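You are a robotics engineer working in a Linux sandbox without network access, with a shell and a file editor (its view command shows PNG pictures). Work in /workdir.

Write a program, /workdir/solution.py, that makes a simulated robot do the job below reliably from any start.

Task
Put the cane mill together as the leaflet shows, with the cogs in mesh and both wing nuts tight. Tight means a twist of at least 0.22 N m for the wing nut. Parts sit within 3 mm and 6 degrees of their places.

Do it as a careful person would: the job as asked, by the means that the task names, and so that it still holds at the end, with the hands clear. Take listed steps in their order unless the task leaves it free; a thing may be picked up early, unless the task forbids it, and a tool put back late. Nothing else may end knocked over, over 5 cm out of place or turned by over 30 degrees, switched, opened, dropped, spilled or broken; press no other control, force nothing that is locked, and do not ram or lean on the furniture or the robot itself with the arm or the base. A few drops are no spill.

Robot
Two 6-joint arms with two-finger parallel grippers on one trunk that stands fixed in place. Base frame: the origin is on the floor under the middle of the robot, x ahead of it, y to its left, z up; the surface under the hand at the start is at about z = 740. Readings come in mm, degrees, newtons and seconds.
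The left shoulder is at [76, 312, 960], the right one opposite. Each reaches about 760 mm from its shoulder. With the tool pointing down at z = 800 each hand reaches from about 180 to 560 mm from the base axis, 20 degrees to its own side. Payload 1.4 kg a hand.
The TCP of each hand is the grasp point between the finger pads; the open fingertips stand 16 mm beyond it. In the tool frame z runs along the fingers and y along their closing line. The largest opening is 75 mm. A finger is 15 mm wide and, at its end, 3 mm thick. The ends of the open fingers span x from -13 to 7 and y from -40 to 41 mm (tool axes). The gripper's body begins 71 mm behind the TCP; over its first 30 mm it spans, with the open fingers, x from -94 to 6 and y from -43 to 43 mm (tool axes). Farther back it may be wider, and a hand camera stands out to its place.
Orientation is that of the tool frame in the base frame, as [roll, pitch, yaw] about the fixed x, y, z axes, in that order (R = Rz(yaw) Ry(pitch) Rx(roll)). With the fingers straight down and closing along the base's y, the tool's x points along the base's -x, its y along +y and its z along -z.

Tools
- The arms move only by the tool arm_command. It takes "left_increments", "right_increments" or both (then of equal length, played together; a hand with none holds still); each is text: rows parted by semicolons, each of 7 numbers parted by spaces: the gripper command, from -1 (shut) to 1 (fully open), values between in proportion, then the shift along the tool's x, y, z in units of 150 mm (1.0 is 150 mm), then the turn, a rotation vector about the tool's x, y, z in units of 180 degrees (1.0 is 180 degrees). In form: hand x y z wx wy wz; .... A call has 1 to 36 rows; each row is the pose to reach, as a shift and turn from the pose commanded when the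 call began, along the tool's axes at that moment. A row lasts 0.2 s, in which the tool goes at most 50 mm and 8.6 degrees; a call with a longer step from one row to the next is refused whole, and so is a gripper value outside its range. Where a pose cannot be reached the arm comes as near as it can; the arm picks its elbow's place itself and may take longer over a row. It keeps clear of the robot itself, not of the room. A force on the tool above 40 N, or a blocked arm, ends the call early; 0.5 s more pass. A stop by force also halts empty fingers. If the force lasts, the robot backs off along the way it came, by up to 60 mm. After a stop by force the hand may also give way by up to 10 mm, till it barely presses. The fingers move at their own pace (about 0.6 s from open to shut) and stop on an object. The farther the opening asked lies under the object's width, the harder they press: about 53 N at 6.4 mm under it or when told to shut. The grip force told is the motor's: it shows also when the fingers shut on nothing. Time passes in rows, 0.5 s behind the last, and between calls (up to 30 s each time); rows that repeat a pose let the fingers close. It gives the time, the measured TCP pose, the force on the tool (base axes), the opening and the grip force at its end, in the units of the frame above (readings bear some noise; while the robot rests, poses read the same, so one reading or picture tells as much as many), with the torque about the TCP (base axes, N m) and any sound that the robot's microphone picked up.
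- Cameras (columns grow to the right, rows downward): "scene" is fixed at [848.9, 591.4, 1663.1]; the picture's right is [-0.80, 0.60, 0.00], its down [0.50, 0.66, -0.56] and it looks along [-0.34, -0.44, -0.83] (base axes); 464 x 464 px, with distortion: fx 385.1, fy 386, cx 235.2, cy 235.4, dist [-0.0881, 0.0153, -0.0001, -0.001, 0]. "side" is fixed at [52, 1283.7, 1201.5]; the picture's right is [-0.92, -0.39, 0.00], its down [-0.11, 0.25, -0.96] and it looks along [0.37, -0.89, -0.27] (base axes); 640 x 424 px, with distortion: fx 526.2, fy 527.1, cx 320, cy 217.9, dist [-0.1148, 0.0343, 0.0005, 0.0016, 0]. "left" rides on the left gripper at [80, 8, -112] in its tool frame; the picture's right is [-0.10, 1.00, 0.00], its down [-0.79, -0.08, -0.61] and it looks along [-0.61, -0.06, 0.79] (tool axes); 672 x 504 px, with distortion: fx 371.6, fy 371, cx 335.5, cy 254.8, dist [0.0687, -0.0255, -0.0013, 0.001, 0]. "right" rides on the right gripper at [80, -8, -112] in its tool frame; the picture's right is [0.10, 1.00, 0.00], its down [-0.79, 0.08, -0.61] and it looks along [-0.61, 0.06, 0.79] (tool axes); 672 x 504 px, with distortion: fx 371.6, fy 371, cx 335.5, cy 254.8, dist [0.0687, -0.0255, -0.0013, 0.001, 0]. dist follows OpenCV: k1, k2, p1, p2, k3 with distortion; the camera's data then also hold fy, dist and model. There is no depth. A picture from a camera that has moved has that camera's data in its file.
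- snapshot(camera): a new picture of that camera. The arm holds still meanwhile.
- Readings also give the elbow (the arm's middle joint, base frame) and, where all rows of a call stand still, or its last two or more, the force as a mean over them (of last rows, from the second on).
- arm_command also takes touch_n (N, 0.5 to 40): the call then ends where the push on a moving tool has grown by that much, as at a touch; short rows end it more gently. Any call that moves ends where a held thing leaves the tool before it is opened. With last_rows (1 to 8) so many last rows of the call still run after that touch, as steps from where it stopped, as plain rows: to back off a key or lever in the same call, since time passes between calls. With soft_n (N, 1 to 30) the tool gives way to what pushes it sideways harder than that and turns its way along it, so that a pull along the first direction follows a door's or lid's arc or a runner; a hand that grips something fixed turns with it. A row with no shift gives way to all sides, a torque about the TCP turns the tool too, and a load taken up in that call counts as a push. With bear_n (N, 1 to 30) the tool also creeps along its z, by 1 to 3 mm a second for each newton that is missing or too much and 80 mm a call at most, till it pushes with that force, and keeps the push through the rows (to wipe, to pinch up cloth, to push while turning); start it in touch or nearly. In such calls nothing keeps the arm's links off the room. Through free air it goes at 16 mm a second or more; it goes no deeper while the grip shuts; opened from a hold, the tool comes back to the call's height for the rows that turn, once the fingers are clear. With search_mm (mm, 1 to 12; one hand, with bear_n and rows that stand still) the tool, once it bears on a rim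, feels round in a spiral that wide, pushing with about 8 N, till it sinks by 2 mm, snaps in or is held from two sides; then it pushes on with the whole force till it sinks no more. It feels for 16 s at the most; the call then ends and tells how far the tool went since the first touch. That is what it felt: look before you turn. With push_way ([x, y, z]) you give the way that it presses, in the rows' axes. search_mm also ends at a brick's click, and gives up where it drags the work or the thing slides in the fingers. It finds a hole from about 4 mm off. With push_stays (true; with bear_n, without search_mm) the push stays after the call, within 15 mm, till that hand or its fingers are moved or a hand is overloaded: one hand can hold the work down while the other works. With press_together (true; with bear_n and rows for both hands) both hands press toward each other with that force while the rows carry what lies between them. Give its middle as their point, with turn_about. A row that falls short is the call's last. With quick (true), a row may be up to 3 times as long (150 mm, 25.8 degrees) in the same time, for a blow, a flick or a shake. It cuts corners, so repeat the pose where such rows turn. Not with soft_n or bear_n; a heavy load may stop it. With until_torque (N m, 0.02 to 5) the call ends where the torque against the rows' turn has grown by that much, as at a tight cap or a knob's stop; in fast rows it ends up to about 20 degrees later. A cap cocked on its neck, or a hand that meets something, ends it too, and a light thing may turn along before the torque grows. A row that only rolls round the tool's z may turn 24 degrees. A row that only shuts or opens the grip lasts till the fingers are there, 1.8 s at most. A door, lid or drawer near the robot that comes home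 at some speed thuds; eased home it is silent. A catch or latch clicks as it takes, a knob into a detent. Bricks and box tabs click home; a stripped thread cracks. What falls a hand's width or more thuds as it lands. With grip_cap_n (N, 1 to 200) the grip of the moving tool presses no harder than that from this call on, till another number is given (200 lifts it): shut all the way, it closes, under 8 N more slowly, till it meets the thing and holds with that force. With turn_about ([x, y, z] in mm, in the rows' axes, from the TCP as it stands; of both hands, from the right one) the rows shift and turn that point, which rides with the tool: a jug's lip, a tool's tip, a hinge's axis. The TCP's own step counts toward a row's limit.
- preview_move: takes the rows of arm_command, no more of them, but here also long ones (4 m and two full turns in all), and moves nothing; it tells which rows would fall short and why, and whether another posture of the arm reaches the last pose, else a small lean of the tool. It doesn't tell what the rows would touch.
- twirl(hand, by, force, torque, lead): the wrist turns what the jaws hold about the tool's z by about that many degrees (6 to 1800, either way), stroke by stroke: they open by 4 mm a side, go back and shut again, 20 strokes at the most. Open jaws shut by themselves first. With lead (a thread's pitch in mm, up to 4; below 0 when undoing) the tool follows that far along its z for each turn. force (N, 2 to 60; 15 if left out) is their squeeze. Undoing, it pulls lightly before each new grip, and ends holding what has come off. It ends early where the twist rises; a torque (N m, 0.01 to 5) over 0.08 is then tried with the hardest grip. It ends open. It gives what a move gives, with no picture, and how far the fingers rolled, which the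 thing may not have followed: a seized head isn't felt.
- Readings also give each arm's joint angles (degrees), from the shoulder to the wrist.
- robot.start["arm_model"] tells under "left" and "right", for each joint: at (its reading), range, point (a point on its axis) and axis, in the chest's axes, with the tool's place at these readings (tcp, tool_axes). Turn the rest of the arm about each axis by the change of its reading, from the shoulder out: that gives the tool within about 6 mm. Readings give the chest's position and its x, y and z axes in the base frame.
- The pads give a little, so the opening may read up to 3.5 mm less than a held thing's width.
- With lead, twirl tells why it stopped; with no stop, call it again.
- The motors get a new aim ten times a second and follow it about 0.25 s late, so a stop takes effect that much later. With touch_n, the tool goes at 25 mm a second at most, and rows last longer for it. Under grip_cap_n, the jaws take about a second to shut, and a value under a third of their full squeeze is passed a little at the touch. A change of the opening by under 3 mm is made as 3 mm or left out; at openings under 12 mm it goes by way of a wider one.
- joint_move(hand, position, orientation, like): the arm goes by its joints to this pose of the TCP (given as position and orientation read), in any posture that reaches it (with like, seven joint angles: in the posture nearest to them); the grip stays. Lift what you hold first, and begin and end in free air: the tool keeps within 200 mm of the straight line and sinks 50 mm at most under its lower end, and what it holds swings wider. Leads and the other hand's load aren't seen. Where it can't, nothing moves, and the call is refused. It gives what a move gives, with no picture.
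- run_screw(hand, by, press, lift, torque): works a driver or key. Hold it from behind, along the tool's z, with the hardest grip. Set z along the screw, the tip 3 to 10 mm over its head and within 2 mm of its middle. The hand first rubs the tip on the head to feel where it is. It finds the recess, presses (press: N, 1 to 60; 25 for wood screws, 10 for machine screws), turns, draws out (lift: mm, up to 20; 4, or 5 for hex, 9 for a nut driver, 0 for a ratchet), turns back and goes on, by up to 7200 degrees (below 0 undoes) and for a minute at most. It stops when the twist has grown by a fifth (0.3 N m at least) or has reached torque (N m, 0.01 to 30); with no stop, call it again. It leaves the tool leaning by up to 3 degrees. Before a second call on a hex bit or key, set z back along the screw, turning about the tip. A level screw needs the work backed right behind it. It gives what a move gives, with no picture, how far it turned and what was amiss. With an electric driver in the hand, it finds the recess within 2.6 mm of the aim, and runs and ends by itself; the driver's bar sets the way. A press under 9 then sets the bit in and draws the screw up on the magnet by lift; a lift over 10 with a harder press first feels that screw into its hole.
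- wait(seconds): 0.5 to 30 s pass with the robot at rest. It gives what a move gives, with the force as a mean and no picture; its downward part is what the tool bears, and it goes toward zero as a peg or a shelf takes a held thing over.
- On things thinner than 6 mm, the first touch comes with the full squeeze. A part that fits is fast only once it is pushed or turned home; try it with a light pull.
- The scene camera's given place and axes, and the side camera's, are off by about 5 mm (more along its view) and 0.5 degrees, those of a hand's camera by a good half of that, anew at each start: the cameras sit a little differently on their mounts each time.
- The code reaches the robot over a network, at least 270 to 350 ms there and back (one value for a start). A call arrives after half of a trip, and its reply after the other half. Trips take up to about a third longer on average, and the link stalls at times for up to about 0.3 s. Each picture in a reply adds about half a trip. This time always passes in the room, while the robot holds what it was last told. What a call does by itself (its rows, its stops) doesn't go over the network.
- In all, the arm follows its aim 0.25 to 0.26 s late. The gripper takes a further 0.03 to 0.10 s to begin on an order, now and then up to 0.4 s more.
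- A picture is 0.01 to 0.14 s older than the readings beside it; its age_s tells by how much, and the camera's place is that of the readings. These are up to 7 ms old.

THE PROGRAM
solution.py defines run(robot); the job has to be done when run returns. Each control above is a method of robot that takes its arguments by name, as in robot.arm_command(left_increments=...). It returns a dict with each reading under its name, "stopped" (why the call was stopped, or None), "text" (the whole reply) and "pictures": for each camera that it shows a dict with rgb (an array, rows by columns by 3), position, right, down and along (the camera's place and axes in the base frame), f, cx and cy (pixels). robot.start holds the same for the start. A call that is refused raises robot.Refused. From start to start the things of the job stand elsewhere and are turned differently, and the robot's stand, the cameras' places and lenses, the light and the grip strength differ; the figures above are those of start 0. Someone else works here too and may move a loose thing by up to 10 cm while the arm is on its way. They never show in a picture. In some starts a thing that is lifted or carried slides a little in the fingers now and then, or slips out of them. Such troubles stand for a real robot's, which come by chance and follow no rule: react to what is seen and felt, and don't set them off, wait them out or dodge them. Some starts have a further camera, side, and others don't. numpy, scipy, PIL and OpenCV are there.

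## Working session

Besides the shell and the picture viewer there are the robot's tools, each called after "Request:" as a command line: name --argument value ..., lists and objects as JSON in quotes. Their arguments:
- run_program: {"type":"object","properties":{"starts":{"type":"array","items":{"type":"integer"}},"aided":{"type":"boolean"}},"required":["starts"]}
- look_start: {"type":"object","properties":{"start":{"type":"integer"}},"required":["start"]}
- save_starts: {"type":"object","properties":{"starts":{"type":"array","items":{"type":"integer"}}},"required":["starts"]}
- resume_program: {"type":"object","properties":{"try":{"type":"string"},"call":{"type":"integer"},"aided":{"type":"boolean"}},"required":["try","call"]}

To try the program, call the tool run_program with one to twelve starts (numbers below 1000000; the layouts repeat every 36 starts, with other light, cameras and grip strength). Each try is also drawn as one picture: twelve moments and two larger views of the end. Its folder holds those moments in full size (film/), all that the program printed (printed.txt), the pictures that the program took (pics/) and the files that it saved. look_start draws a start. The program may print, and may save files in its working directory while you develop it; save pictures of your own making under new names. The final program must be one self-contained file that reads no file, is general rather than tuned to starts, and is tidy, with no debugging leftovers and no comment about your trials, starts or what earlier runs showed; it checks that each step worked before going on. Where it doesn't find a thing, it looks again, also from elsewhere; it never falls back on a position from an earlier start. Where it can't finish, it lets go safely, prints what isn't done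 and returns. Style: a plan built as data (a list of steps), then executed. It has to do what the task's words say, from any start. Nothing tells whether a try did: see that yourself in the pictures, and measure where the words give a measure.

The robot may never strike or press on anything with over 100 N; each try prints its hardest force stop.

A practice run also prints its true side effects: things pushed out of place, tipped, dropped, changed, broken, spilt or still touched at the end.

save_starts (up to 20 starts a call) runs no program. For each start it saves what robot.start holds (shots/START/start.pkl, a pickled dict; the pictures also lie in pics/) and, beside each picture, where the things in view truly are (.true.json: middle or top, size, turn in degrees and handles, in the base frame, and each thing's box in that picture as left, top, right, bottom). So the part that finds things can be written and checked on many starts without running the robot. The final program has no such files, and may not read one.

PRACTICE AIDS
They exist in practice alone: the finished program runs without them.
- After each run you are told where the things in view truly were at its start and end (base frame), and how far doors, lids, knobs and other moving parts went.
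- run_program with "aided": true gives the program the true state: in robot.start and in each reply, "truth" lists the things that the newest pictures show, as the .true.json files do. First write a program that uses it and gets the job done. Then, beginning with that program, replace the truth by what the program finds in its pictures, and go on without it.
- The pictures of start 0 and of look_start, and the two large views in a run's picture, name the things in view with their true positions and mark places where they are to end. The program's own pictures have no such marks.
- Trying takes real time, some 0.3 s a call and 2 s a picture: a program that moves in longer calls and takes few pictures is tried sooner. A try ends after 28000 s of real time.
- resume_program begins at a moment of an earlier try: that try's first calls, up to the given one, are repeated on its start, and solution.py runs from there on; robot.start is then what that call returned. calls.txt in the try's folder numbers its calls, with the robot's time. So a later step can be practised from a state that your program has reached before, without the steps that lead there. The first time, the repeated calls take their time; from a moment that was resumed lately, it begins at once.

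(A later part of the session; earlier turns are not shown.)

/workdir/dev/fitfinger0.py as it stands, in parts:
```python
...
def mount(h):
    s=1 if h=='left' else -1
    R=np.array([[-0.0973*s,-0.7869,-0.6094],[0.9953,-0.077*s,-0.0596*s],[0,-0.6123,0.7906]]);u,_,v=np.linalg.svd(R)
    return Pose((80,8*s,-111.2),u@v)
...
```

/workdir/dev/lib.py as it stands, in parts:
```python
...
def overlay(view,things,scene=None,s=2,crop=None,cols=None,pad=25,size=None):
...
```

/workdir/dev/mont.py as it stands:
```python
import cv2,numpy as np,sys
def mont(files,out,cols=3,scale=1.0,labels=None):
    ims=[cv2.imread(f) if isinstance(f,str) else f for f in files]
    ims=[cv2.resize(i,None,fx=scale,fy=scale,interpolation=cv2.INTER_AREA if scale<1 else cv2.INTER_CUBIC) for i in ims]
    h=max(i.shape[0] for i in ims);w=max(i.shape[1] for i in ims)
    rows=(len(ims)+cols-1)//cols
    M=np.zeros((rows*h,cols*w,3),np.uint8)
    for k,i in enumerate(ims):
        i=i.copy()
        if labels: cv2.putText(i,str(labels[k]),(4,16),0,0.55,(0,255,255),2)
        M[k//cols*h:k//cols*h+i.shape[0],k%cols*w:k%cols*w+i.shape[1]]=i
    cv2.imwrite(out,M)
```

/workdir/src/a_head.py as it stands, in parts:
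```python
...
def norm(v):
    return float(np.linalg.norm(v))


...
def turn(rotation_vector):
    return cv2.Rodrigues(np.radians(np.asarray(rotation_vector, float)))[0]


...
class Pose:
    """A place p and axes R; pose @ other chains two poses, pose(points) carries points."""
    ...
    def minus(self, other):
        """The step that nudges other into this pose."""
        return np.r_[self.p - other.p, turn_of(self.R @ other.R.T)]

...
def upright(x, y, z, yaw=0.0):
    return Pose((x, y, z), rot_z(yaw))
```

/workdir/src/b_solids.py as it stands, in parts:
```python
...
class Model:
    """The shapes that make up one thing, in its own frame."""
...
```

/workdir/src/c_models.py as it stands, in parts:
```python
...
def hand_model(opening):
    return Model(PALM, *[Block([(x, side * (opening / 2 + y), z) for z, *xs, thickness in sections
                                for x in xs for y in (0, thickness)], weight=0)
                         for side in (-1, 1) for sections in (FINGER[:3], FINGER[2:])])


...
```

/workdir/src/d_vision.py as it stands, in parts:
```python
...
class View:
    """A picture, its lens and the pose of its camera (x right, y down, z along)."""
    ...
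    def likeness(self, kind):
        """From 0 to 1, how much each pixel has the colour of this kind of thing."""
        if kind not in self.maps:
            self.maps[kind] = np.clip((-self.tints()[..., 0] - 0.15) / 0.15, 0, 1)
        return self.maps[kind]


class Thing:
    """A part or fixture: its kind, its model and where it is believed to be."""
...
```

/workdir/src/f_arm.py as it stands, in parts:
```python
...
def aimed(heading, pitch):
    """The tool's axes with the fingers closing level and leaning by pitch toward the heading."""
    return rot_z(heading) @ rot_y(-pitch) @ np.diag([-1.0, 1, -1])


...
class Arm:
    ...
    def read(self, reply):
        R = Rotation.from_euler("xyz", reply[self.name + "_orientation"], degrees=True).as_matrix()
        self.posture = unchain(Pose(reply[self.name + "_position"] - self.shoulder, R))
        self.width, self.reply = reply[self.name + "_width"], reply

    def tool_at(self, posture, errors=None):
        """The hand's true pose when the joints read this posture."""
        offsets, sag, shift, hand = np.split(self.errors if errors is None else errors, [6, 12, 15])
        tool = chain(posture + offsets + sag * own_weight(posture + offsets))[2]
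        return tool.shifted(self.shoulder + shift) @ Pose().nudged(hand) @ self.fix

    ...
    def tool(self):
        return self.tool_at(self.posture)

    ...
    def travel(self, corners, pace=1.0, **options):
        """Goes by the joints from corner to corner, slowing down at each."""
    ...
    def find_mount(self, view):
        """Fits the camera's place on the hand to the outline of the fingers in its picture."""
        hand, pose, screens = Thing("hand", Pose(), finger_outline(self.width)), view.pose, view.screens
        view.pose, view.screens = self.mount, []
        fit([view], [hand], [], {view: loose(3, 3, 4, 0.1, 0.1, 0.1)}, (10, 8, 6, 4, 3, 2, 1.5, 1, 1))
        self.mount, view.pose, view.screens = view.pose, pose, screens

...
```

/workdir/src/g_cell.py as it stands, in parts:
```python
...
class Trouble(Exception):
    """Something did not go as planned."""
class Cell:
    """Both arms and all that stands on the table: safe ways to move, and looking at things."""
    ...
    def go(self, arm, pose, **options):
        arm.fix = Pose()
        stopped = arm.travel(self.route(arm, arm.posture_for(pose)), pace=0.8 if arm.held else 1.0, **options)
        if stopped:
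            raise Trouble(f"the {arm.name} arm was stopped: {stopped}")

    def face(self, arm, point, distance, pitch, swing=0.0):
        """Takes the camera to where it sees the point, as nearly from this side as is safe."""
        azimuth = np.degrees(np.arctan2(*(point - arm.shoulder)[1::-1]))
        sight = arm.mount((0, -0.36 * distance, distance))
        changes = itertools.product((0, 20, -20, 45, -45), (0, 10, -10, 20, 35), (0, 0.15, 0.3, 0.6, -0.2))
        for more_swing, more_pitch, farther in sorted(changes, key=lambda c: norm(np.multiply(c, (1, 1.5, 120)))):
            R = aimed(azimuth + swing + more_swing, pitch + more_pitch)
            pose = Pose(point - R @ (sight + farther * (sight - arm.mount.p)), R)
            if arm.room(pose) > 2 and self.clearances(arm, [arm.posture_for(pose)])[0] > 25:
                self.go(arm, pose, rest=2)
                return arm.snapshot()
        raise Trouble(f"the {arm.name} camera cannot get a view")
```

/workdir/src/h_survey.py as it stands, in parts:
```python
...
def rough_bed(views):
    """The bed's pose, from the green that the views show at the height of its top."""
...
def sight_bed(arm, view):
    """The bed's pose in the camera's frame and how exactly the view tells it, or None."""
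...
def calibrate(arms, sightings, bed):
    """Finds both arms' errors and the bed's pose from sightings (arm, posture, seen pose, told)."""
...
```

```bash
cd /workdir/src; cat >> h_survey.py <<'E'
def get_bearings(cell):
    """Finds the bed and, by looking at it from several sides, the errors of both arms."""
    unknown = Model(box((280, 900), (-650, 650), (0, 155)), box((670, 900), (-350, 350), (0, 215)))
    cell.things = [Thing("unknown", Pose((0, 0, TABLE)), unknown)]
    for arm in cell.arms.values():
        arm.find_mount(View(cell.robot.start["pictures"][arm.name]))
        if arm.tool.p[2] < TABLE + 200:
            arm.travel([arm.posture + (0, -12, 0, 12, 0, 0)])
        cell.park(arm)
    pose, score = rough_bed([View(picture) for picture in cell.robot.start["pictures"].values()])
    if score < 0.3:
        pose = upright(500, 0, TABLE + BED_HEIGHT, -90)
    sightings, views = [], []
    for arm in cell.arms.values():
        count = 0
        for distance, pitch, swing, aside in ((360, 5, 15, 0), (260, 25, -20, 0), (270, 12, 50, 0), (380, 10, 0, 90),
                                              (380, 10, 0, -90), (300, 20, 20, 0), (300, 0, -10, 0)):
            view = cell.face(arm, pose((aside, -15, 0)), distance, pitch, swing * arm.side)
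            sighting = sight_bed(arm, view)
            if sighting:
                sightings.append((arm, arm.posture, *sighting))
                pose, misses = calibrate(list(cell.arms.values()), sightings, pose)
                count += 1
            if count == 3:
                break
        else:
            raise Trouble("the bed is not to be seen")
        for ahead, pitch in ((690, 22), (550, 8), (400, -5)):
            views.append((arm, cell.face(arm, vec(ahead, 340 * arm.side, TABLE), 330, pitch), arm.posture))
        cell.park(arm)
    for arm, view, posture in views:
        view.pose = arm.tool_at(posture) @ arm.mount
    cell.bed = Thing("bed", pose)
    cell.things = [cell.bed]
    print(pose.p, pose.yaw, np.linalg.norm(misses, axis=1))
    return [view for _, view, _ in views]


E
python - <<'E'
s=open('g_cell.py').read()
s=s.replace('''    def face(self''','''    def park(self, arm):
        """Takes the arm out of the other one's way."""
        if arm.side * arm.tool.p[1] < 330:
            self.go(arm, Pose((370, 400 * arm.side, TABLE + 230), aimed(0, 5)))

    def face(self''')
open('g_cell.py','w').write(s)
E
cd ../dev; cat > harness.py <<'E'
"""logging around the source pieces; exec'd into the solution namespace"""
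import time,pickle,traceback,sys
LOG=[];T0=time.time()
_send,_snap=Arm.send,Arm.snapshot
def send(self,commands,opening=None,**o):
    q0=self.posture;r=_send(self,commands,opening,**o)
    p=self.reply;n=self.name
    LOG.append(dict(k='move',arm=n,t=p['t'],rows=len(commands),q0=q0,q=self.posture,sent=self.sent,ways=self.ways.copy(),bias=self.bias.copy(),band=self.band.copy(),width=self.width,held=self.held and self.held.kind,tool=self.tool.p,toolR=self.tool.R,
      force=p.get(n+'_mean force',p[n+'_wrist_force']),moment=p[n+'_moment'],text=p['text'].split('chest axes')[-1].partition('\n')[2],caller=[f.name for f in traceback.extract_stack(limit=5)[:-1]],call=self.robot.n))
    for k in p:
        if 'reach' in k or 'sound' in k or 'heard' in k: print('!!',k,p[k])
    if r:print('stopped',r)
    return r
def snapshot(self):
    v=_snap(self);LOG.append(dict(k='view',arm=self.name,view=v,q=self.posture,width=self.width,call=self.robot.n,t=self.reply['t']));return v
Arm.send,Arm.snapshot=send,snapshot
class Counted:
    def __init__(s,r):s.r=r;s.n=0;s.start=r.start;s.Refused=r.Refused
    def __getattr__(s,k):
        f=getattr(s.r,k)
        def g(**a):
            s.n+=1;return f(**a)
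        return g
def dump(cell):
    out=[]
    for e in LOG:
        e=dict(e)
        if e['k']=='view':
            v=e.pop('view');e.update(p=v.pose.p,R=v.pose.R,mount=(cell.arms[e['arm']].mount.p,cell.arms[e['arm']].mount.R),things=getattr(v,'things',None))
        out.append(e)
    pickle.dump(dict(log=out,arms={n:dict(errors=a.errors) for n,a in cell.arms.items()},things=[(t.kind,t.pose.p,t.pose.R) for t in cell.things],bed=cell.bed and (cell.bed.pose.p,cell.bed.pose.R)),open('log.pkl','wb'))
    print('real',round(time.time()-T0),'cpu',round(time.process_time()),'calls',cell.robot.n)
E
cat > ../solution.py <<'E'
exec(open('/workdir/dev/lib.py').read());exec(open('/workdir/dev/harness.py').read())
def run(robot):
    cell=Cell(Counted(robot))
    try: get_bearings(cell)
    finally: dump(cell)
E
cat > fake.py <<'E'
"""a kinematic stand-in for the robot, for dry runs"""
from lib import *
class Fake:
    class Refused(Exception):pass
    def __init__(s,n):
        s.start=pickle.load(open(f'/workdir/shots/{n}/start.pkl','rb'));s.r=dict(s.start);s.rows=0;s.calls=0
        s.cmd={h:Pose(s.r[h+'_position'],Rotation.from_euler('xyz',s.r[h+'_orientation'],degrees=True).as_matrix()) for h in('left','right')}
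    def arm_command(s,**a):
        for h in s.cmd:
            if h+'_increments' in a:
                rows=np.array([r.split() for r in a[h+'_increments'].split(';')],float);s.rows+=len(rows);s.calls+=1
                P=[Pose(r[1:4]*150,turn(r[4:]*180)) for r in rows]
                for x,y in zip([Pose()]+P,P):
                    d=y.minus(x);assert norm(d[:3])<50 and norm(d[3:])<8.6
                s.cmd[h]=s.cmd[h]@P[-1];s.r[h+'_position']=list(s.cmd[h].p);s.r[h+'_orientation']=Rotation.from_matrix(s.cmd[h].R).as_euler('xyz',degrees=True);s.r[h+'_width']=(rows[-1,0]+1)*37.5
        s.r.update(stopped=None,text='');return dict(s.r)
    def snapshot(s,camera): return s.start
E
cat > t2.py <<'E'
import lib,time
from fake import *
lib.FRICTION[:]=0
lib.sight_bed=lambda arm,view:(view.pose.inv()@upright(520,40,774,-90),np.eye(6)*100)
f=Cell.face
def face(self,arm,*a):
    t=time.time();n=self.robot.rows;v=f(self,arm,*a);print(arm.name,a,arm.tool.p,arm.posture,self.robot.rows-n,round(time.time()-t,2));return v
Cell.face=face
for s in (10,12):
    r=Fake(s);c=Cell(r);get_bearings(c);print(r.rows,r.calls)
E
python t2.py
```

```text
left (array([506.01,  44.48, 774.  ]), 360, 5, 15) [ 409.08   72.06 1006.37] [-33.16  29.54  58.44  76.21  -4.66 -17.76] 23 0.11
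left (array([506.43,  42.79, 774.  ]), 260, 25, -20) [445.05 115.87 937.89] [-24.05  21.46  87.44  46.79  10.84  24.27] 11 0.06
left (array([506.25,  39.65, 774.  ]), 270, 12, 50) [417.11   8.09 952.03] [-41.77  37.57  57.97  71.88 -19.31 -59.53] 18 0.15
left (array([690., 340., 740.]), 330, 22) [548.52 333.59 974.49] [ 3.9  40.16 49.27 66.74  0.05  0.15] 17 0.12
left (array([550., 340., 740.]), 330, 8) [492.37 336.28 954.25] [ 4.75 40.39 52.56 77.42 -0.05  0.02] 6 0.06
left (array([400., 340., 740.]), 330, -5) [353.76 335.51 956.98] [ 6.88  9.51 97.73 66.57 -0.05  0.05] 9 0.12
right (array([504.56,  38.49, 774.  ]), 360, 5, -15) [377.88 -18.96 987.23] [42.93 20.14 78.16 56.55  8.59 18.85] 23 0.19
right (array([505.14,  39.35, 774.  ]), 260, 25, 20) [456.58 -42.19 939.81] [ 31.43  32.27  70.72  52.5  -10.73 -23.91] 11 0.1
right (array([505.45,  39.77, 774.  ]), 270, 12, -50) [412.78  24.29 953.91] [44.18 38.63 56.3  65.4  12.96 34.63] 14 0.12
right (array([ 690., -340.,  740.]), 330, 22) [ 549.03 -336.81  976.27] [-4.26 40.62 48.16 67.39 -0.29 -0.75] 18 0.06
right (array([ 550., -340.,  740.]), 330, 8) [ 493.21 -339.46  955.91] [-5.12 40.96 51.25 78.16 -0.12 -0.64] 6 0.03
right (array([ 400., -340.,  740.]), 330, -5) [ 354.56 -338.81  958.57] [-7.38  9.9  96.74 67.16 -0.09 -0.85] 9 0.06
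[520.41  39.63 774.  ] -90.06361071901749 [1.32 1.56 0.66 0.54 0.31 0.32]
165 12
left (array([491.01, -50.48, 774.  ]), 360, 5, 15) [368.6    9.95 985.3 ] [-44.67  19.92  78.91  56.01  -8.55 -18.77] 20 0.08
left (array([495.41,  18.17, 774.  ]), 260, 25, -20) [442.4   93.88 937.77] [-24.18  22.79  85.52  47.55  10.54  23.52] 9 0.05
left (array([490.27,  50.32, 774.  ]), 270, 12, 50) [402.98  22.7  951.76] [-40.03  35.81  61.71  69.38 -18.08 -58.33] 18 0.07
left (array([690., 340., 740.]), 330, 22) [551.42 336.92 974.05] [ 4.79 43.58 44.24 68.15 -0.19 -1.09] 17 0.07
left (array([550., 340., 740.]), 330, 8) [495.05 339.77 953.26] [ 5.64 43.8  47.51 78.71 -0.19 -1.25] 6 0.03
left (array([400., 340., 740.]), 330, -5) [356.25 339.13 955.84] [ 7.6  12.16 93.49 67.46 -0.19 -1.34] 9 0.08
right (array([502.31,  45.04, 774.  ]), 360, 5, -15) [376.41 -11.31 988.89] [43.83 21.15 76.37 57.35  8.68 19.06] 20 0.1
right (array([504.68,  41.03, 774.  ]), 260, 25, 20) [454.91 -38.53 941.37] [ 31.24  31.9   70.89  52.45 -11.37 -25.43] 11 0.05
right (array([504.77,  39.44, 774.  ]), 270, 12, -50) [412.9   26.41 955.44] [43.64 38.84 55.55 65.69 12.03 32.47] 14 0.06
right (array([ 690., -340.,  740.]), 330, 22) [ 584.17 -335.08  937.37] [-4.49 51.1  38.24 66.53 -1.23 -2.96] 19 0.07
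right (array([ 550., -340.,  740.]), 330, 8) [ 494.88 -337.21  957.14] [-5.56 41.1  50.61 78.42 -1.18 -3.  ] 7 0.04
right (array([ 400., -340.,  740.]), 330, -5) [ 356.37 -336.67  959.73] [-7.76  9.71 96.71 67.06 -1.15 -3.18] 9 0.06
[521.52  39.05 774.  ] -90.98063559094822 [6.11 8.65 7.87 3.99 0.73 2.27]
179 15
```

Request:
run_program --starts '[1,2,3,4,7,10,11,12,14,22,25,35]'

```text
start 1: the program ran to its end; ended at 69 s after 29 calls; force stops 0; side effects: none; picture: runs/009_start1/film.png
truly, at the start (base frame, mm): brass bush middle [491.0, 365.0, 749.0], turned -111.0 degrees; brass bush middle [613.0, 303.0, 749.0], turned -84.0 degrees; brass bush middle [674.0, 329.0, 749.0], turned -125.0 degrees; brass bush middle [420.0, 456.0, 749.0], turned -86.0 degrees; brass bush middle [531.0, 435.0, 749.0], turned -62.0 degrees; brass bush middle [603.0, 420.0, 749.0], turned -120.0 degrees; long drive roller middle [450.0, 252.0, 819.0], turned -85.0 degrees; side roller middle [362.0, 244.0, 803.0], turned -85.0 degrees; side roller middle [538.0, 260.0, 803.0], turned -85.0 degrees; mill post middle [369.0, 379.0, 781.0], turned -62.0 degrees; mill post middle [680.0, 464.0, 781.0], turned -106.0 degrees; green top beam middle [506.0, -166.0, 749.0], turned 1.0 degrees; cane guide middle [691.0, -234.0, 771.0], turned -89.0 degrees; juice strainer middle [502.0, -361.0, 752.0], turned -90.0 degrees; red crank middle [447.0, -221.0, 761.0], turned 0.0 degrees; crank grip middle [480.0, -273.0, 763.0], turned -81.0 degrees
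truly, at the end (base frame, mm): brass bush middle [491.0, 365.0, 749.0], turned -111.0 degrees; brass bush middle [613.0, 303.0, 749.0], turned -84.0 degrees; brass bush middle [674.0, 329.0, 749.0], turned -125.0 degrees; brass bush middle [420.0, 456.0, 749.0], turned -86.0 degrees; brass bush middle [531.0, 435.0, 749.0], turned -62.0 degrees; brass bush middle [603.0, 420.0, 749.0], turned -120.0 degrees; long drive roller middle [450.0, 252.0, 819.0], turned -85.0 degrees; side roller middle [362.0, 244.0, 803.0], turned -85.0 degrees; side roller middle [538.0, 260.0, 803.0], turned -85.0 degrees; mill post middle [369.0, 379.0, 781.0], turned -62.0 degrees; mill post middle [680.0, 464.0, 781.0], turned -106.0 degrees; green top beam middle [506.0, -166.0, 749.0], turned 1.0 degrees; cane guide middle [691.0, -234.0, 771.0], turned -89.0 degrees; juice strainer middle [502.0, -361.0, 752.0], turned -90.0 degrees; red crank middle [447.0, -221.0, 761.0], turned 0.0 degrees; crank grip middle [480.0, -273.0, 763.0], turned -81.0 degrees
[513.32  53.5  774.  ] -88.52976670181836 [1.64 1.12 2.7  0.64 1.76 1.36]
real 100 cpu 10 calls 29

start 2: the program ran to its end; ended at 64 s after 28 calls; force stops 0; side effects: none; picture: runs/009_start2/film.png
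truly, at the start (base frame, mm): brass bush middle [412.0, 325.0, 749.0], turned -62.0 degrees; brass bush middle [599.0, 292.0, 749.0], turned -82.0 degrees; brass bush middle [503.0, 325.0, 749.0], turned -119.0 degrees; brass bush middle [447.0, 408.0, 749.0], turned -97.0 degrees; brass bush middle [649.0, 369.0, 749.0], turned -60.0 degrees; brass bush middle [710.0, 300.0, 749.0], turned -51.0 degrees; long drive roller middle [520.0, 228.0, 819.0], turned -89.0 degrees; side roller middle [432.0, 227.0, 803.0], turned -89.0 degrees; side roller middle [608.0, 229.0, 803.0], turned -89.0 degrees; mill post middle [411.0, 485.0, 781.0], turned -108.0 degrees; mill post middle [562.0, 356.0, 781.0], turned -119.0 degrees; green top beam middle [506.0, -161.0, 749.0], turned 6.0 degrees; cane guide middle [719.0, -352.0, 771.0], turned -86.0 degrees; juice strainer middle [562.0, -351.0, 752.0], turned -95.0 degrees; red crank middle [576.0, -241.0, 761.0], turned 14.0 degrees; crank grip middle [460.0, -299.0, 763.0], turned -96.0 degrees
truly, at the end (base frame, mm): brass bush middle [412.0, 325.0, 749.0], turned -62.0 degrees; brass bush middle [599.0, 292.0, 749.0], turned -82.0 degrees; brass bush middle [503.0, 325.0, 749.0], turned -119.0 degrees; brass bush middle [447.0, 408.0, 749.0], turned -97.0 degrees; brass bush middle [649.0, 369.0, 749.0], turned -60.0 degrees; brass bush middle [710.0, 300.0, 749.0], turned -51.0 degrees; long drive roller middle [520.0, 228.0, 819.0], turned -89.0 degrees; side roller middle [432.0, 227.0, 803.0], turned -89.0 degrees; side roller middle [608.0, 229.0, 803.0], turned -89.0 degrees; mill post middle [411.0, 485.0, 781.0], turned -108.0 degrees; mill post middle [562.0, 356.0, 781.0], turned -119.0 degrees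; green top beam middle [506.0, -161.0, 749.0], turned 6.0 degrees; cane guide middle [719.0, -352.0, 771.0], turned -86.0 degrees; juice strainer middle [562.0, -351.0, 752.0], turned -95.0 degrees; red crank middle [576.0, -241.0, 761.0], turned 14.0 degrees; crank grip middle [460.0, -299.0, 763.0], turned -96.0 degrees
[523.11  54.37 774.  ] -88.39498207124531 [0.96 1.41 1.57 1.36 2.26 1.07]
real 97 cpu 10 calls 28

start 3: the program ran to its end; ended at 58 s after 24 calls; force stops 0; side effects: none; picture: runs/009_start3/film.png
truly, at the start (base frame, mm): brass bush middle [389.0, 343.0, 749.0], turned -98.0 degrees; brass bush middle [562.0, 235.0, 749.0], turned -94.0 degrees; brass bush middle [572.0, 347.0, 749.0], turned -84.0 degrees; brass bush middle [444.0, 460.0, 749.0], turned -68.0 degrees; brass bush middle [459.0, 330.0, 749.0], turned -79.0 degrees; brass bush middle [547.0, 410.0, 749.0], turned -111.0 degrees; long drive roller middle [408.0, 258.0, 819.0], turned -91.0 degrees; side roller middle [320.0, 259.0, 803.0], turned -91.0 degrees; side roller middle [496.0, 257.0, 803.0], turned -91.0 degrees; mill post middle [534.0, 468.0, 781.0], turned -65.0 degrees; mill post middle [702.0, 381.0, 781.0], turned -71.0 degrees; green top beam middle [460.0, -188.0, 749.0], turned 0.0 degrees; cane guide middle [731.0, -269.0, 771.0], turned -89.0 degrees; juice strainer middle [474.0, -335.0, 752.0], turned -71.0 degrees; red crank middle [586.0, -261.0, 761.0], turned -6.0 degrees; crank grip middle [568.0, -416.0, 763.0], turned -83.0 degrees
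truly, at the end (base frame, mm): brass bush middle [389.0, 343.0, 749.0], turned -98.0 degrees; brass bush middle [562.0, 235.0, 749.0], turned -94.0 degrees; brass bush middle [572.0, 347.0, 749.0], turned -84.0 degrees; brass bush middle [444.0, 460.0, 749.0], turned -68.0 degrees; brass bush middle [459.0, 330.0, 749.0], turned -79.0 degrees; brass bush middle [547.0, 410.0, 749.0], turned -111.0 degrees; long drive roller middle [408.0, 258.0, 819.0], turned -91.0 degrees; side roller middle [320.0, 259.0, 803.0], turned -91.0 degrees; side roller middle [496.0, 257.0, 803.0], turned -91.0 degrees; mill post middle [534.0, 468.0, 781.0], turned -65.0 degrees; mill post middle [702.0, 381.0, 781.0], turned -71.0 degrees; green top beam middle [460.0, -188.0, 749.0], turned 0.0 degrees; cane guide middle [731.0, -269.0, 771.0], turned -89.0 degrees; juice strainer middle [474.0, -335.0, 752.0], turned -71.0 degrees; red crank middle [586.0, -261.0, 761.0], turned -6.0 degrees; crank grip middle [568.0, -416.0, 763.0], turned -83.0 degrees
[522.07  46.06 774.  ] -89.32584291006452 [0.75 1.69 0.91 1.12 1.54 1.21]
real 78 cpu 8 calls 24

start 4: the program crashed; ended at 39 s after 16 calls; force stops 0; side effects: none; picture: runs/009_start4/film.png
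truly, at the start (base frame, mm): brass bush middle [409.0, 351.0, 749.0], turned -99.0 degrees; brass bush middle [527.0, 360.0, 749.0], turned -101.0 degrees; brass bush middle [621.0, 356.0, 749.0], turned -74.0 degrees; brass bush middle [402.0, 412.0, 749.0], turned -64.0 degrees; brass bush middle [457.0, 397.0, 749.0], turned -107.0 degrees; brass bush middle [560.0, 429.0, 749.0], turned -62.0 degrees; long drive roller middle [549.0, 258.0, 819.0], turned -75.0 degrees; side roller middle [464.0, 235.0, 803.0], turned -75.0 degrees; side roller middle [634.0, 280.0, 803.0], turned -75.0 degrees; mill post middle [474.0, 482.0, 781.0], turned -95.0 degrees; mill post middle [570.0, 497.0, 781.0], turned -116.0 degrees; green top beam middle [531.0, -147.0, 749.0], turned 3.0 degrees; cane guide middle [702.0, -256.0, 771.0], turned -67.0 degrees; juice strainer middle [578.0, -287.0, 752.0], turned -64.0 degrees; red crank middle [550.0, -217.0, 761.0], turned 1.0 degrees; crank grip middle [428.0, -364.0, 763.0], turned -104.0 degrees
truly, at the end (base frame, mm): brass bush middle [409.0, 351.0, 749.0], turned -99.0 degrees; brass bush middle [527.0, 360.0, 749.0], turned -101.0 degrees; brass bush middle [621.0, 356.0, 749.0], turned -74.0 degrees; brass bush middle [402.0, 412.0, 749.0], turned -64.0 degrees; brass bush middle [457.0, 397.0, 749.0], turned -107.0 degrees; brass bush middle [560.0, 429.0, 749.0], turned -62.0 degrees; long drive roller middle [549.0, 258.0, 819.0], turned -75.0 degrees; side roller middle [464.0, 235.0, 803.0], turned -75.0 degrees; side roller middle [634.0, 280.0, 803.0], turned -75.0 degrees; mill post middle [474.0, 482.0, 781.0], turned -95.0 degrees; mill post middle [570.0, 497.0, 781.0], turned -116.0 degrees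; green top beam middle [531.0, -147.0, 749.0], turned 3.0 degrees; cane guide middle [702.0, -256.0, 771.0], turned -67.0 degrees; juice strainer middle [578.0, -287.0, 752.0], turned -64.0 degrees; red crank middle [550.0, -217.0, 761.0], turned 1.0 degrees; crank grip middle [428.0, -364.0, 763.0], turned -104.0 degrees
real 55 cpu 6 calls 16
Traceback (most recent call last):
  File "solution.py", line 4, in run
    try: get_bearings(cell)
         ~~~~~~~~~~~~^^^^^^
  File "/workdir/src/h_survey.py", line 88, in get_bearings
    raise Trouble("the bed is not to be seen")
<run_path>.Trouble: the bed is not to be seen

start 7: the program crashed; ended at 39 s after 16 calls; force stops 0; side effects: none; picture: runs/009_start7/film.png
truly, at the start (base frame, mm): brass bush middle [480.0, 359.0, 749.0], turned -98.0 degrees; brass bush middle [555.0, 370.0, 749.0], turned -102.0 degrees; brass bush middle [677.0, 340.0, 749.0], turned -60.0 degrees; brass bush middle [428.0, 438.0, 749.0], turned -88.0 degrees; brass bush middle [500.0, 437.0, 749.0], turned -91.0 degrees; brass bush middle [615.0, 402.0, 749.0], turned -94.0 degrees; long drive roller middle [507.0, 278.0, 819.0], turned -97.0 degrees; side roller middle [420.0, 289.0, 803.0], turned -97.0 degrees; side roller middle [594.0, 266.0, 803.0], turned -97.0 degrees; mill post middle [432.0, 386.0, 781.0], turned -94.0 degrees; mill post middle [585.0, 483.0, 781.0], turned -58.0 degrees; green top beam middle [504.0, -149.0, 749.0], turned -4.0 degrees; cane guide middle [676.0, -289.0, 771.0], turned -124.0 degrees; juice strainer middle [439.0, -371.0, 752.0], turned -91.0 degrees; red crank middle [521.0, -231.0, 761.0], turned 16.0 degrees; crank grip middle [517.0, -402.0, 763.0],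 turned -65.0 degrees
truly, at the end (base frame, mm): brass bush middle [480.0, 359.0, 749.0], turned -98.0 degrees; brass bush middle [555.0, 370.0, 749.0], turned -102.0 degrees; brass bush middle [677.0, 340.0, 749.0], turned -60.0 degrees; brass bush middle [428.0, 438.0, 749.0], turned -88.0 degrees; brass bush middle [500.0, 437.0, 749.0], turned -91.0 degrees; brass bush middle [615.0, 402.0, 749.0], turned -94.0 degrees; long drive roller middle [507.0, 278.0, 819.0], turned -97.0 degrees; side roller middle [420.0, 289.0, 803.0], turned -97.0 degrees; side roller middle [594.0, 266.0, 803.0], turned -97.0 degrees; mill post middle [432.0, 386.0, 781.0], turned -94.0 degrees; mill post middle [585.0, 483.0, 781.0], turned -58.0 degrees; green top beam middle [504.0, -149.0, 749.0], turned -4.0 degrees; cane guide middle [676.0, -289.0, 771.0], turned -124.0 degrees; juice strainer middle [439.0, -371.0, 752.0], turned -91.0 degrees; red crank middle [521.0, -231.0, 761.0], turned 16.0 degrees; crank grip middle [517.0, -402.0, 763.0], turned -65.0 degrees
real 55 cpu 6 calls 16
Traceback (most recent call last):
  File "solution.py", line 4, in run
    try: get_bearings(cell)
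         ~~~~~~~~~~~~^^^^^^
  File "/workdir/src/h_survey.py", line 88, in get_bearings
    raise Trouble("the bed is not to be seen")
<run_path>.Trouble: the bed is not to be seen

start 10: the program ran to its end; ended at 65 s after 28 calls; force stops 0; side effects: none; picture: runs/009_start10/film.png
truly, at the start (base frame, mm): brass bush middle [372.0, 242.0, 749.0], turned -98.0 degrees; brass bush middle [469.0, 345.0, 749.0], turned -121.0 degrees; brass bush middle [531.0, 371.0, 749.0], turned -87.0 degrees; brass bush middle [364.0, 304.0, 749.0], turned -83.0 degrees; brass bush middle [581.0, 367.0, 749.0], turned -102.0 degrees; brass bush middle [736.0, 381.0, 749.0], turned -77.0 degrees; long drive roller middle [531.0, 235.0, 819.0], turned -88.0 degrees; side roller middle [443.0, 233.0, 803.0], turned -88.0 degrees; side roller middle [619.0, 237.0, 803.0], turned -88.0 degrees; mill post middle [433.0, 450.0, 781.0], turned -127.0 degrees; mill post middle [709.0, 435.0, 781.0], turned -115.0 degrees; green top beam middle [490.0, -158.0, 749.0], turned -7.0 degrees; cane guide middle [658.0, -351.0, 771.0], turned -70.0 degrees; juice strainer middle [571.0, -332.0, 752.0], turned -113.0 degrees; red crank middle [553.0, -261.0, 761.0], turned 4.0 degrees; crank grip middle [578.0, -398.0, 763.0], turned -76.0 degrees
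truly, at the end (base frame, mm): brass bush middle [372.0, 242.0, 749.0], turned -98.0 degrees; brass bush middle [469.0, 345.0, 749.0], turned -121.0 degrees; brass bush middle [531.0, 371.0, 749.0], turned -87.0 degrees; brass bush middle [364.0, 304.0, 749.0], turned -83.0 degrees; brass bush middle [581.0, 367.0, 749.0], turned -102.0 degrees; brass bush middle [736.0, 381.0, 749.0], turned -77.0 degrees; long drive roller middle [531.0, 235.0, 819.0], turned -88.0 degrees; side roller middle [443.0, 233.0, 803.0], turned -88.0 degrees; side roller middle [619.0, 237.0, 803.0], turned -88.0 degrees; mill post middle [433.0, 450.0, 781.0], turned -127.0 degrees; mill post middle [709.0, 435.0, 781.0], turned -115.0 degrees; green top beam middle [490.0, -158.0, 749.0], turned -7.0 degrees; cane guide middle [658.0, -351.0, 771.0], turned -70.0 degrees; juice strainer middle [571.0, -332.0, 752.0], turned -113.0 degrees; red crank middle [553.0, -261.0, 761.0], turned 4.0 degrees; crank grip middle [578.0, -398.0, 763.0], turned -76.0 degrees
[514.66  50.74 774.  ] -88.81798081166713 [0.97 1.18 1.97 0.81 4.02 1.64]
real 99 cpu 9 calls 28

start 11: the program ran to its end; ended at 72 s after 32 calls; force stops 0; side effects: none; picture: runs/009_start11/film.png
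truly, at the start (base frame, mm): brass bush middle [429.0, 361.0, 749.0], turned -55.0 degrees; brass bush middle [508.0, 346.0, 749.0], turned -97.0 degrees; brass bush middle [698.0, 334.0, 749.0], turned -57.0 degrees; brass bush middle [576.0, 332.0, 749.0], turned -100.0 degrees; brass bush middle [673.0, 426.0, 749.0], turned -72.0 degrees; brass bush middle [621.0, 398.0, 749.0], turned -68.0 degrees; long drive roller middle [488.0, 236.0, 819.0], turned -95.0 degrees; side roller middle [401.0, 243.0, 803.0], turned -95.0 degrees; side roller middle [576.0, 229.0, 803.0], turned -95.0 degrees; mill post middle [507.0, 481.0, 781.0], turned -116.0 degrees; mill post middle [588.0, 461.0, 781.0], turned -59.0 degrees; green top beam middle [490.0, -162.0, 749.0], turned 1.0 degrees; cane guide middle [671.0, -346.0, 771.0], turned -121.0 degrees; juice strainer middle [577.0, -318.0, 752.0], turned -63.0 degrees; red crank middle [411.0, -244.0, 761.0], turned -8.0 degrees; crank grip middle [510.0, -409.0, 763.0], turned -101.0 degrees
truly, at the end (base frame, mm): brass bush middle [429.0, 361.0, 749.0], turned -55.0 degrees; brass bush middle [508.0, 346.0, 749.0], turned -97.0 degrees; brass bush middle [698.0, 334.0, 749.0], turned -57.0 degrees; brass bush middle [576.0, 332.0, 749.0], turned -100.0 degrees; brass bush middle [673.0, 426.0, 749.0], turned -72.0 degrees; brass bush middle [621.0, 398.0, 749.0], turned -68.0 degrees; long drive roller middle [488.0, 236.0, 819.0], turned -95.0 degrees; side roller middle [401.0, 243.0, 803.0], turned -95.0 degrees; side roller middle [576.0, 229.0, 803.0], turned -95.0 degrees; mill post middle [507.0, 481.0, 781.0], turned -116.0 degrees; mill post middle [588.0, 461.0, 781.0], turned -59.0 degrees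; green top beam middle [490.0, -162.0, 749.0], turned 1.0 degrees; cane guide middle [671.0, -346.0, 771.0], turned -121.0 degrees; juice strainer middle [577.0, -318.0, 752.0], turned -63.0 degrees; red crank middle [411.0, -244.0, 761.0], turned -8.0 degrees; crank grip middle [510.0, -409.0, 763.0], turned -101.0 degrees
[512.95  40.4  774.  ] -90.01440008722305 [1.19 1.76 0.62 0.43 1.41 1.24]
real 110 cpu 10 calls 32

start 12: the program ran to its end; ended at 69 s after 31 calls; force stops 0; side effects: none; picture: runs/009_start12/film.png
truly, at the start (base frame, mm): brass bush middle [420.0, 366.0, 749.0], turned -55.0 degrees; brass bush middle [508.0, 357.0, 749.0], turned -105.0 degrees; brass bush middle [568.0, 366.0, 749.0], turned -98.0 degrees; brass bush middle [412.0, 441.0, 749.0], turned -84.0 degrees; brass bush middle [475.0, 440.0, 749.0], turned -86.0 degrees; brass bush middle [623.0, 369.0, 749.0], turned -102.0 degrees; long drive roller middle [531.0, 269.0, 819.0], turned -77.0 degrees; side roller middle [446.0, 248.0, 803.0], turned -77.0 degrees; side roller middle [617.0, 289.0, 803.0], turned -77.0 degrees; mill post middle [462.0, 503.0, 781.0], turned -74.0 degrees; mill post middle [631.0, 521.0, 781.0], turned -54.0 degrees; green top beam middle [545.0, -167.0, 749.0], turned 1.0 degrees; cane guide middle [713.0, -242.0, 771.0], turned -71.0 degrees; juice strainer middle [616.0, -343.0, 752.0], turned -104.0 degrees; red crank middle [462.0, -255.0, 761.0], turned -9.0 degrees; crank grip middle [528.0, -424.0, 763.0], turned -112.0 degrees
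truly, at the end (base frame, mm): brass bush middle [420.0, 366.0, 749.0], turned -55.0 degrees; brass bush middle [508.0, 357.0, 749.0], turned -105.0 degrees; brass bush middle [568.0, 366.0, 749.0], turned -98.0 degrees; brass bush middle [412.0, 441.0, 749.0], turned -84.0 degrees; brass bush middle [475.0, 440.0, 749.0], turned -86.0 degrees; brass bush middle [623.0, 369.0, 749.0], turned -102.0 degrees; long drive roller middle [531.0, 269.0, 819.0], turned -77.0 degrees; side roller middle [446.0, 248.0, 803.0], turned -77.0 degrees; side roller middle [617.0, 289.0, 803.0], turned -77.0 degrees; mill post middle [462.0, 503.0, 781.0], turned -74.0 degrees; mill post middle [631.0, 521.0, 781.0], turned -54.0 degrees; green top beam middle [545.0, -167.0, 749.0], turned 1.0 degrees; cane guide middle [713.0, -242.0, 771.0], turned -71.0 degrees; juice strainer middle [616.0, -343.0, 752.0], turned -104.0 degrees; red crank middle [462.0, -255.0, 761.0], turned -9.0 degrees; crank grip middle [528.0, -424.0, 763.0], turned -112.0 degrees
[509.44  42.78 774.  ] -89.78477681334367 [1.15 1.71 2.28 1.4  1.82 0.95]
real 93 cpu 10 calls 31

start 14: the program ran to its end; ended at 73 s after 31 calls; force stops 0; side effects: none; picture: runs/009_start14/film.png
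truly, at the start (base frame, mm): brass bush middle [460.0, 360.0, 749.0], turned -62.0 degrees; brass bush middle [521.0, 324.0, 749.0], turned -92.0 degrees; brass bush middle [642.0, 357.0, 749.0], turned -112.0 degrees; brass bush middle [379.0, 422.0, 749.0], turned -91.0 degrees; brass bush middle [539.0, 404.0, 749.0], turned -97.0 degrees; brass bush middle [597.0, 414.0, 749.0], turned -66.0 degrees; long drive roller middle [495.0, 236.0, 819.0], turned -80.0 degrees; side roller middle [408.0, 221.0, 803.0], turned -80.0 degrees; side roller middle [581.0, 251.0, 803.0], turned -80.0 degrees; mill post middle [455.0, 499.0, 781.0], turned -123.0 degrees; mill post middle [544.0, 529.0, 781.0], turned -115.0 degrees; green top beam middle [466.0, -156.0, 749.0], turned -4.0 degrees; cane guide middle [725.0, -324.0, 771.0], turned -58.0 degrees; juice strainer middle [484.0, -347.0, 752.0], turned -109.0 degrees; red crank middle [635.0, -242.0, 761.0], turned 3.0 degrees; crank grip middle [611.0, -320.0, 763.0], turned -70.0 degrees
truly, at the end (base frame, mm): brass bush middle [460.0, 360.0, 749.0], turned -62.0 degrees; brass bush middle [521.0, 324.0, 749.0], turned -92.0 degrees; brass bush middle [642.0, 357.0, 749.0], turned -112.0 degrees; brass bush middle [379.0, 422.0, 749.0], turned -91.0 degrees; brass bush middle [539.0, 404.0, 749.0], turned -97.0 degrees; brass bush middle [597.0, 414.0, 749.0], turned -66.0 degrees; long drive roller middle [495.0, 236.0, 819.0], turned -80.0 degrees; side roller middle [408.0, 221.0, 803.0], turned -80.0 degrees; side roller middle [581.0, 251.0, 803.0], turned -80.0 degrees; mill post middle [455.0, 499.0, 781.0], turned -123.0 degrees; mill post middle [544.0, 529.0, 781.0], turned -115.0 degrees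; green top beam middle [466.0, -156.0, 749.0], turned -4.0 degrees; cane guide middle [725.0, -324.0, 771.0], turned -58.0 degrees; juice strainer middle [484.0, -347.0, 752.0], turned -109.0 degrees; red crank middle [635.0, -242.0, 761.0], turned 3.0 degrees; crank grip middle [611.0, -320.0, 763.0], turned -70.0 degrees
[519.72  44.92 774.  ] -89.18449333521552 [1.25 2.05 0.97 0.69 2.   1.44]
real 106 cpu 10 calls 31

start 22: the program ran to its end; ended at 64 s after 28 calls; force stops 0; side effects: none; picture: runs/009_start22/film.png
truly, at the start (base frame, mm): brass bush middle [400.0, 352.0, 749.0], turned -93.0 degrees; brass bush middle [455.0, 367.0, 749.0], turned -57.0 degrees; brass bush middle [596.0, 355.0, 749.0], turned -110.0 degrees; brass bush middle [465.0, 417.0, 749.0], turned -90.0 degrees; brass bush middle [537.0, 388.0, 749.0], turned -62.0 degrees; brass bush middle [687.0, 444.0, 749.0], turned -103.0 degrees; long drive roller middle [483.0, 276.0, 819.0], turned -81.0 degrees; side roller middle [396.0, 263.0, 803.0], turned -81.0 degrees; side roller middle [570.0, 289.0, 803.0], turned -81.0 degrees; mill post middle [486.0, 534.0, 781.0], turned -55.0 degrees; mill post middle [616.0, 426.0, 781.0], turned -70.0 degrees; green top beam middle [498.0, -169.0, 749.0], turned 2.0 degrees; cane guide middle [652.0, -377.0, 771.0], turned -113.0 degrees; juice strainer middle [539.0, -319.0, 752.0], turned -103.0 degrees; red crank middle [586.0, -230.0, 761.0], turned 2.0 degrees; crank grip middle [667.0, -289.0, 763.0], turned -94.0 degrees
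truly, at the end (base frame, mm): brass bush middle [400.0, 352.0, 749.0], turned -93.0 degrees; brass bush middle [455.0, 367.0, 749.0], turned -57.0 degrees; brass bush middle [596.0, 355.0, 749.0], turned -110.0 degrees; brass bush middle [465.0, 417.0, 749.0], turned -90.0 degrees; brass bush middle [537.0, 388.0, 749.0], turned -62.0 degrees; brass bush middle [687.0, 444.0, 749.0], turned -103.0 degrees; long drive roller middle [483.0, 276.0, 819.0], turned -81.0 degrees; side roller middle [396.0, 263.0, 803.0], turned -81.0 degrees; side roller middle [570.0, 289.0, 803.0], turned -81.0 degrees; mill post middle [486.0, 534.0, 781.0], turned -55.0 degrees; mill post middle [616.0, 426.0, 781.0], turned -70.0 degrees; green top beam middle [498.0, -169.0, 749.0], turned 2.0 degrees; cane guide middle [652.0, -377.0, 771.0], turned -113.0 degrees; juice strainer middle [539.0, -319.0, 752.0], turned -103.0 degrees; red crank middle [586.0, -230.0, 761.0], turned 2.0 degrees; crank grip middle [667.0, -289.0, 763.0], turned -94.0 degrees
[529.81  48.97 774.  ] -88.8299990951256 [0.77 1.51 1.89 0.94 2.06 1.47]
real 87 cpu 10 calls 28

start 25: the program ran to its end; ended at 67 s after 30 calls; force stops 0; side effects: none; picture: runs/009_start25/film.png
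truly, at the start (base frame, mm): brass bush middle [386.0, 329.0, 749.0], turned -75.0 degrees; brass bush middle [656.0, 230.0, 749.0], turned -70.0 degrees; brass bush middle [650.0, 338.0, 749.0], turned -65.0 degrees; brass bush middle [501.0, 433.0, 749.0], turned -119.0 degrees; brass bush middle [562.0, 380.0, 749.0], turned -103.0 degrees; brass bush middle [562.0, 326.0, 749.0], turned -68.0 degrees; long drive roller middle [463.0, 256.0, 819.0], turned -92.0 degrees; side roller middle [375.0, 259.0, 803.0], turned -92.0 degrees; side roller middle [551.0, 254.0, 803.0], turned -92.0 degrees; mill post middle [471.0, 376.0, 781.0], turned -129.0 degrees; mill post middle [537.0, 494.0, 781.0], turned -65.0 degrees; green top beam middle [529.0, -171.0, 749.0], turned -7.0 degrees; cane guide middle [674.0, -353.0, 771.0], turned -65.0 degrees; juice strainer middle [603.0, -325.0, 752.0], turned -112.0 degrees; red crank middle [521.0, -256.0, 761.0], turned 1.0 degrees; crank grip middle [625.0, -431.0, 763.0], turned -76.0 degrees
truly, at the end (base frame, mm): brass bush middle [386.0, 329.0, 749.0], turned -75.0 degrees; brass bush middle [656.0, 230.0, 749.0], turned -70.0 degrees; brass bush middle [650.0, 338.0, 749.0], turned -65.0 degrees; brass bush middle [501.0, 433.0, 749.0], turned -119.0 degrees; brass bush middle [562.0, 380.0, 749.0], turned -103.0 degrees; brass bush middle [562.0, 326.0, 749.0], turned -68.0 degrees; long drive roller middle [463.0, 256.0, 819.0], turned -92.0 degrees; side roller middle [375.0, 259.0, 803.0], turned -92.0 degrees; side roller middle [551.0, 254.0, 803.0], turned -92.0 degrees; mill post middle [471.0, 376.0, 781.0], turned -129.0 degrees; mill post middle [537.0, 494.0, 781.0], turned -65.0 degrees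; green top beam middle [529.0, -171.0, 749.0], turned -7.0 degrees; cane guide middle [674.0, -353.0, 771.0], turned -65.0 degrees; juice strainer middle [603.0, -325.0, 752.0], turned -112.0 degrees; red crank middle [521.0, -256.0, 761.0], turned 1.0 degrees; crank grip middle [625.0, -431.0, 763.0], turned -76.0 degrees
[519.03  34.05 774.  ] -90.82007015003487 [0.5  1.32 1.74 0.76 1.87 1.45]
real 101 cpu 9 calls 30

start 35: the program crashed; ended at 34 s after 14 calls; force stops 0; side effects: none; picture: runs/009_start35/film.png
truly, at the start (base frame, mm): brass bush middle [393.0, 354.0, 749.0], turned -98.0 degrees; brass bush middle [555.0, 364.0, 749.0], turned -99.0 degrees; brass bush middle [716.0, 342.0, 749.0], turned -109.0 degrees; brass bush middle [494.0, 420.0, 749.0], turned -110.0 degrees; brass bush middle [633.0, 354.0, 749.0], turned -119.0 degrees; brass bush middle [738.0, 417.0, 749.0], turned -76.0 degrees; long drive roller middle [496.0, 248.0, 819.0], turned -85.0 degrees; side roller middle [409.0, 240.0, 803.0], turned -85.0 degrees; side roller middle [584.0, 256.0, 803.0], turned -85.0 degrees; mill post middle [428.0, 466.0, 781.0], turned -113.0 degrees; mill post middle [554.0, 414.0, 781.0], turned -75.0 degrees; green top beam middle [536.0, -154.0, 749.0], turned 2.0 degrees; cane guide middle [611.0, -376.0, 771.0], turned -83.0 degrees; juice strainer middle [553.0, -319.0, 752.0], turned -78.0 degrees; red crank middle [532.0, -244.0, 761.0], turned -7.0 degrees; crank grip middle [691.0, -336.0, 763.0], turned -96.0 degrees
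truly, at the end (base frame, mm): brass bush middle [393.0, 354.0, 749.0], turned -98.0 degrees; brass bush middle [555.0, 364.0, 749.0], turned -99.0 degrees; brass bush middle [716.0, 342.0, 749.0], turned -109.0 degrees; brass bush middle [494.0, 420.0, 749.0], turned -110.0 degrees; brass bush middle [633.0, 354.0, 749.0], turned -119.0 degrees; brass bush middle [738.0, 417.0, 749.0], turned -76.0 degrees; long drive roller middle [496.0, 248.0, 819.0], turned -85.0 degrees; side roller middle [409.0, 240.0, 803.0], turned -85.0 degrees; side roller middle [584.0, 256.0, 803.0], turned -85.0 degrees; mill post middle [428.0, 466.0, 781.0], turned -113.0 degrees; mill post middle [554.0, 414.0, 781.0], turned -75.0 degrees; green top beam middle [536.0, -154.0, 749.0], turned 2.0 degrees; cane guide middle [611.0, -376.0, 771.0], turned -83.0 degrees; juice strainer middle [553.0, -319.0, 752.0], turned -78.0 degrees; red crank middle [532.0, -244.0, 761.0], turned -7.0 degrees; crank grip middle [691.0, -336.0, 763.0], turned -96.0 degrees
real 48 cpu 6 calls 14
Traceback (most recent call last):
  File "solution.py", line 4, in run
    try: get_bearings(cell)
         ~~~~~~~~~~~~^^^^^^
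  File "/workdir/src/h_survey.py", line 88, in get_bearings
    raise Trouble("the bed is not to be seen")
<run_path>.Trouble: the bed is not to be seen
```

```bash
cd /workdir/dev; ls ../runs/009_start4 ../runs/009_start4/pics; cat >> lib.py <<'E'
import json
def load(run):
    d=glob.glob(f'/workdir/runs/{run}')[0];D=pickle.load(open(d+'/log.pkl','rb'));D['dir']=d
    D['views']=[e for e in D['log'] if e['k']=='view'];D['moves']=[e for e in D['log'] if e['k']=='move']
    return D
def getview(D,e):
    f=glob.glob(D['dir']+f"/pics/{e['call']:03d}_{e['arm']}.png")[0];p=json.load(open(f[:-3]+'json'));p['rgb']=cv2.imread(f)[:,:,::-1]
    v=View(p);v.pose=Pose(e['p'],e['R']);v.screens=[(hand_model(round(e['width'])),Pose(*e['mount']).inv(),1.5)];return v
def things_of(L): return [Thing(k,Pose(p,R)) for k,p,R in L if k in MODELS]
E
cat > t2.py <<'E'
from lib import *
ims=[]
for s in (4,7,35):
    D=load(f'009_start{s}')
    for e in D['views'][:3]:
        v=getview(D,e);p,sc=rough_bed([v]);b=Thing('bed',p)
        r=sight_bed(None,v);print(s,p.p,p.yaw,sc,r is not None)
        im=overlay(v,[b],s=.8);im[...,2]=np.maximum(im[...,2],cv2.resize(v.likeness('bed')*200,im.shape[1::-1]).astype(np.uint8));ims.append(im)
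mont(ims,'m1.png',3)
E
python t2.py
```

```text
../runs/009_start4:
calls.txt
film
film.png
log.pkl
pics
printed.txt
solution.py

../runs/009_start4/pics:
000_left.json
000_left.png
000_right.json
000_right.png
000_scene.json
000_scene.png
000_side.json
000_side.png
005_left.json
005_left.png
007_left.json
007_left.png
010_left.json
010_left.png
013_left.json
013_left.png
015_left.json
015_left.png
018_left.json
018_left.png
020_left.json
020_left.pngTraceback (most recent call last):
  File "/workdir/dev/t2.py", line 6, in <module>
    v=getview(D,e);p,sc=rough_bed([v]);b=Thing('bed',p)
  File "/workdir/dev/lib.py", line 59, in getview
    f=glob.glob(D['dir']+f"/pics/{e['call']:03d}_{e['arm']}.png")[0];p=json.load(open(f[:-3]+'json'));p['rgb']=cv2.imread(f)[:,:,::-1]
      ~~~~~~~~~~~~~~~~~~~~~~~~~~~~~~~~~~~~~~~~~~~~~~~~~~~~~~~~~~~^^^
IndexError: list index out of range
```

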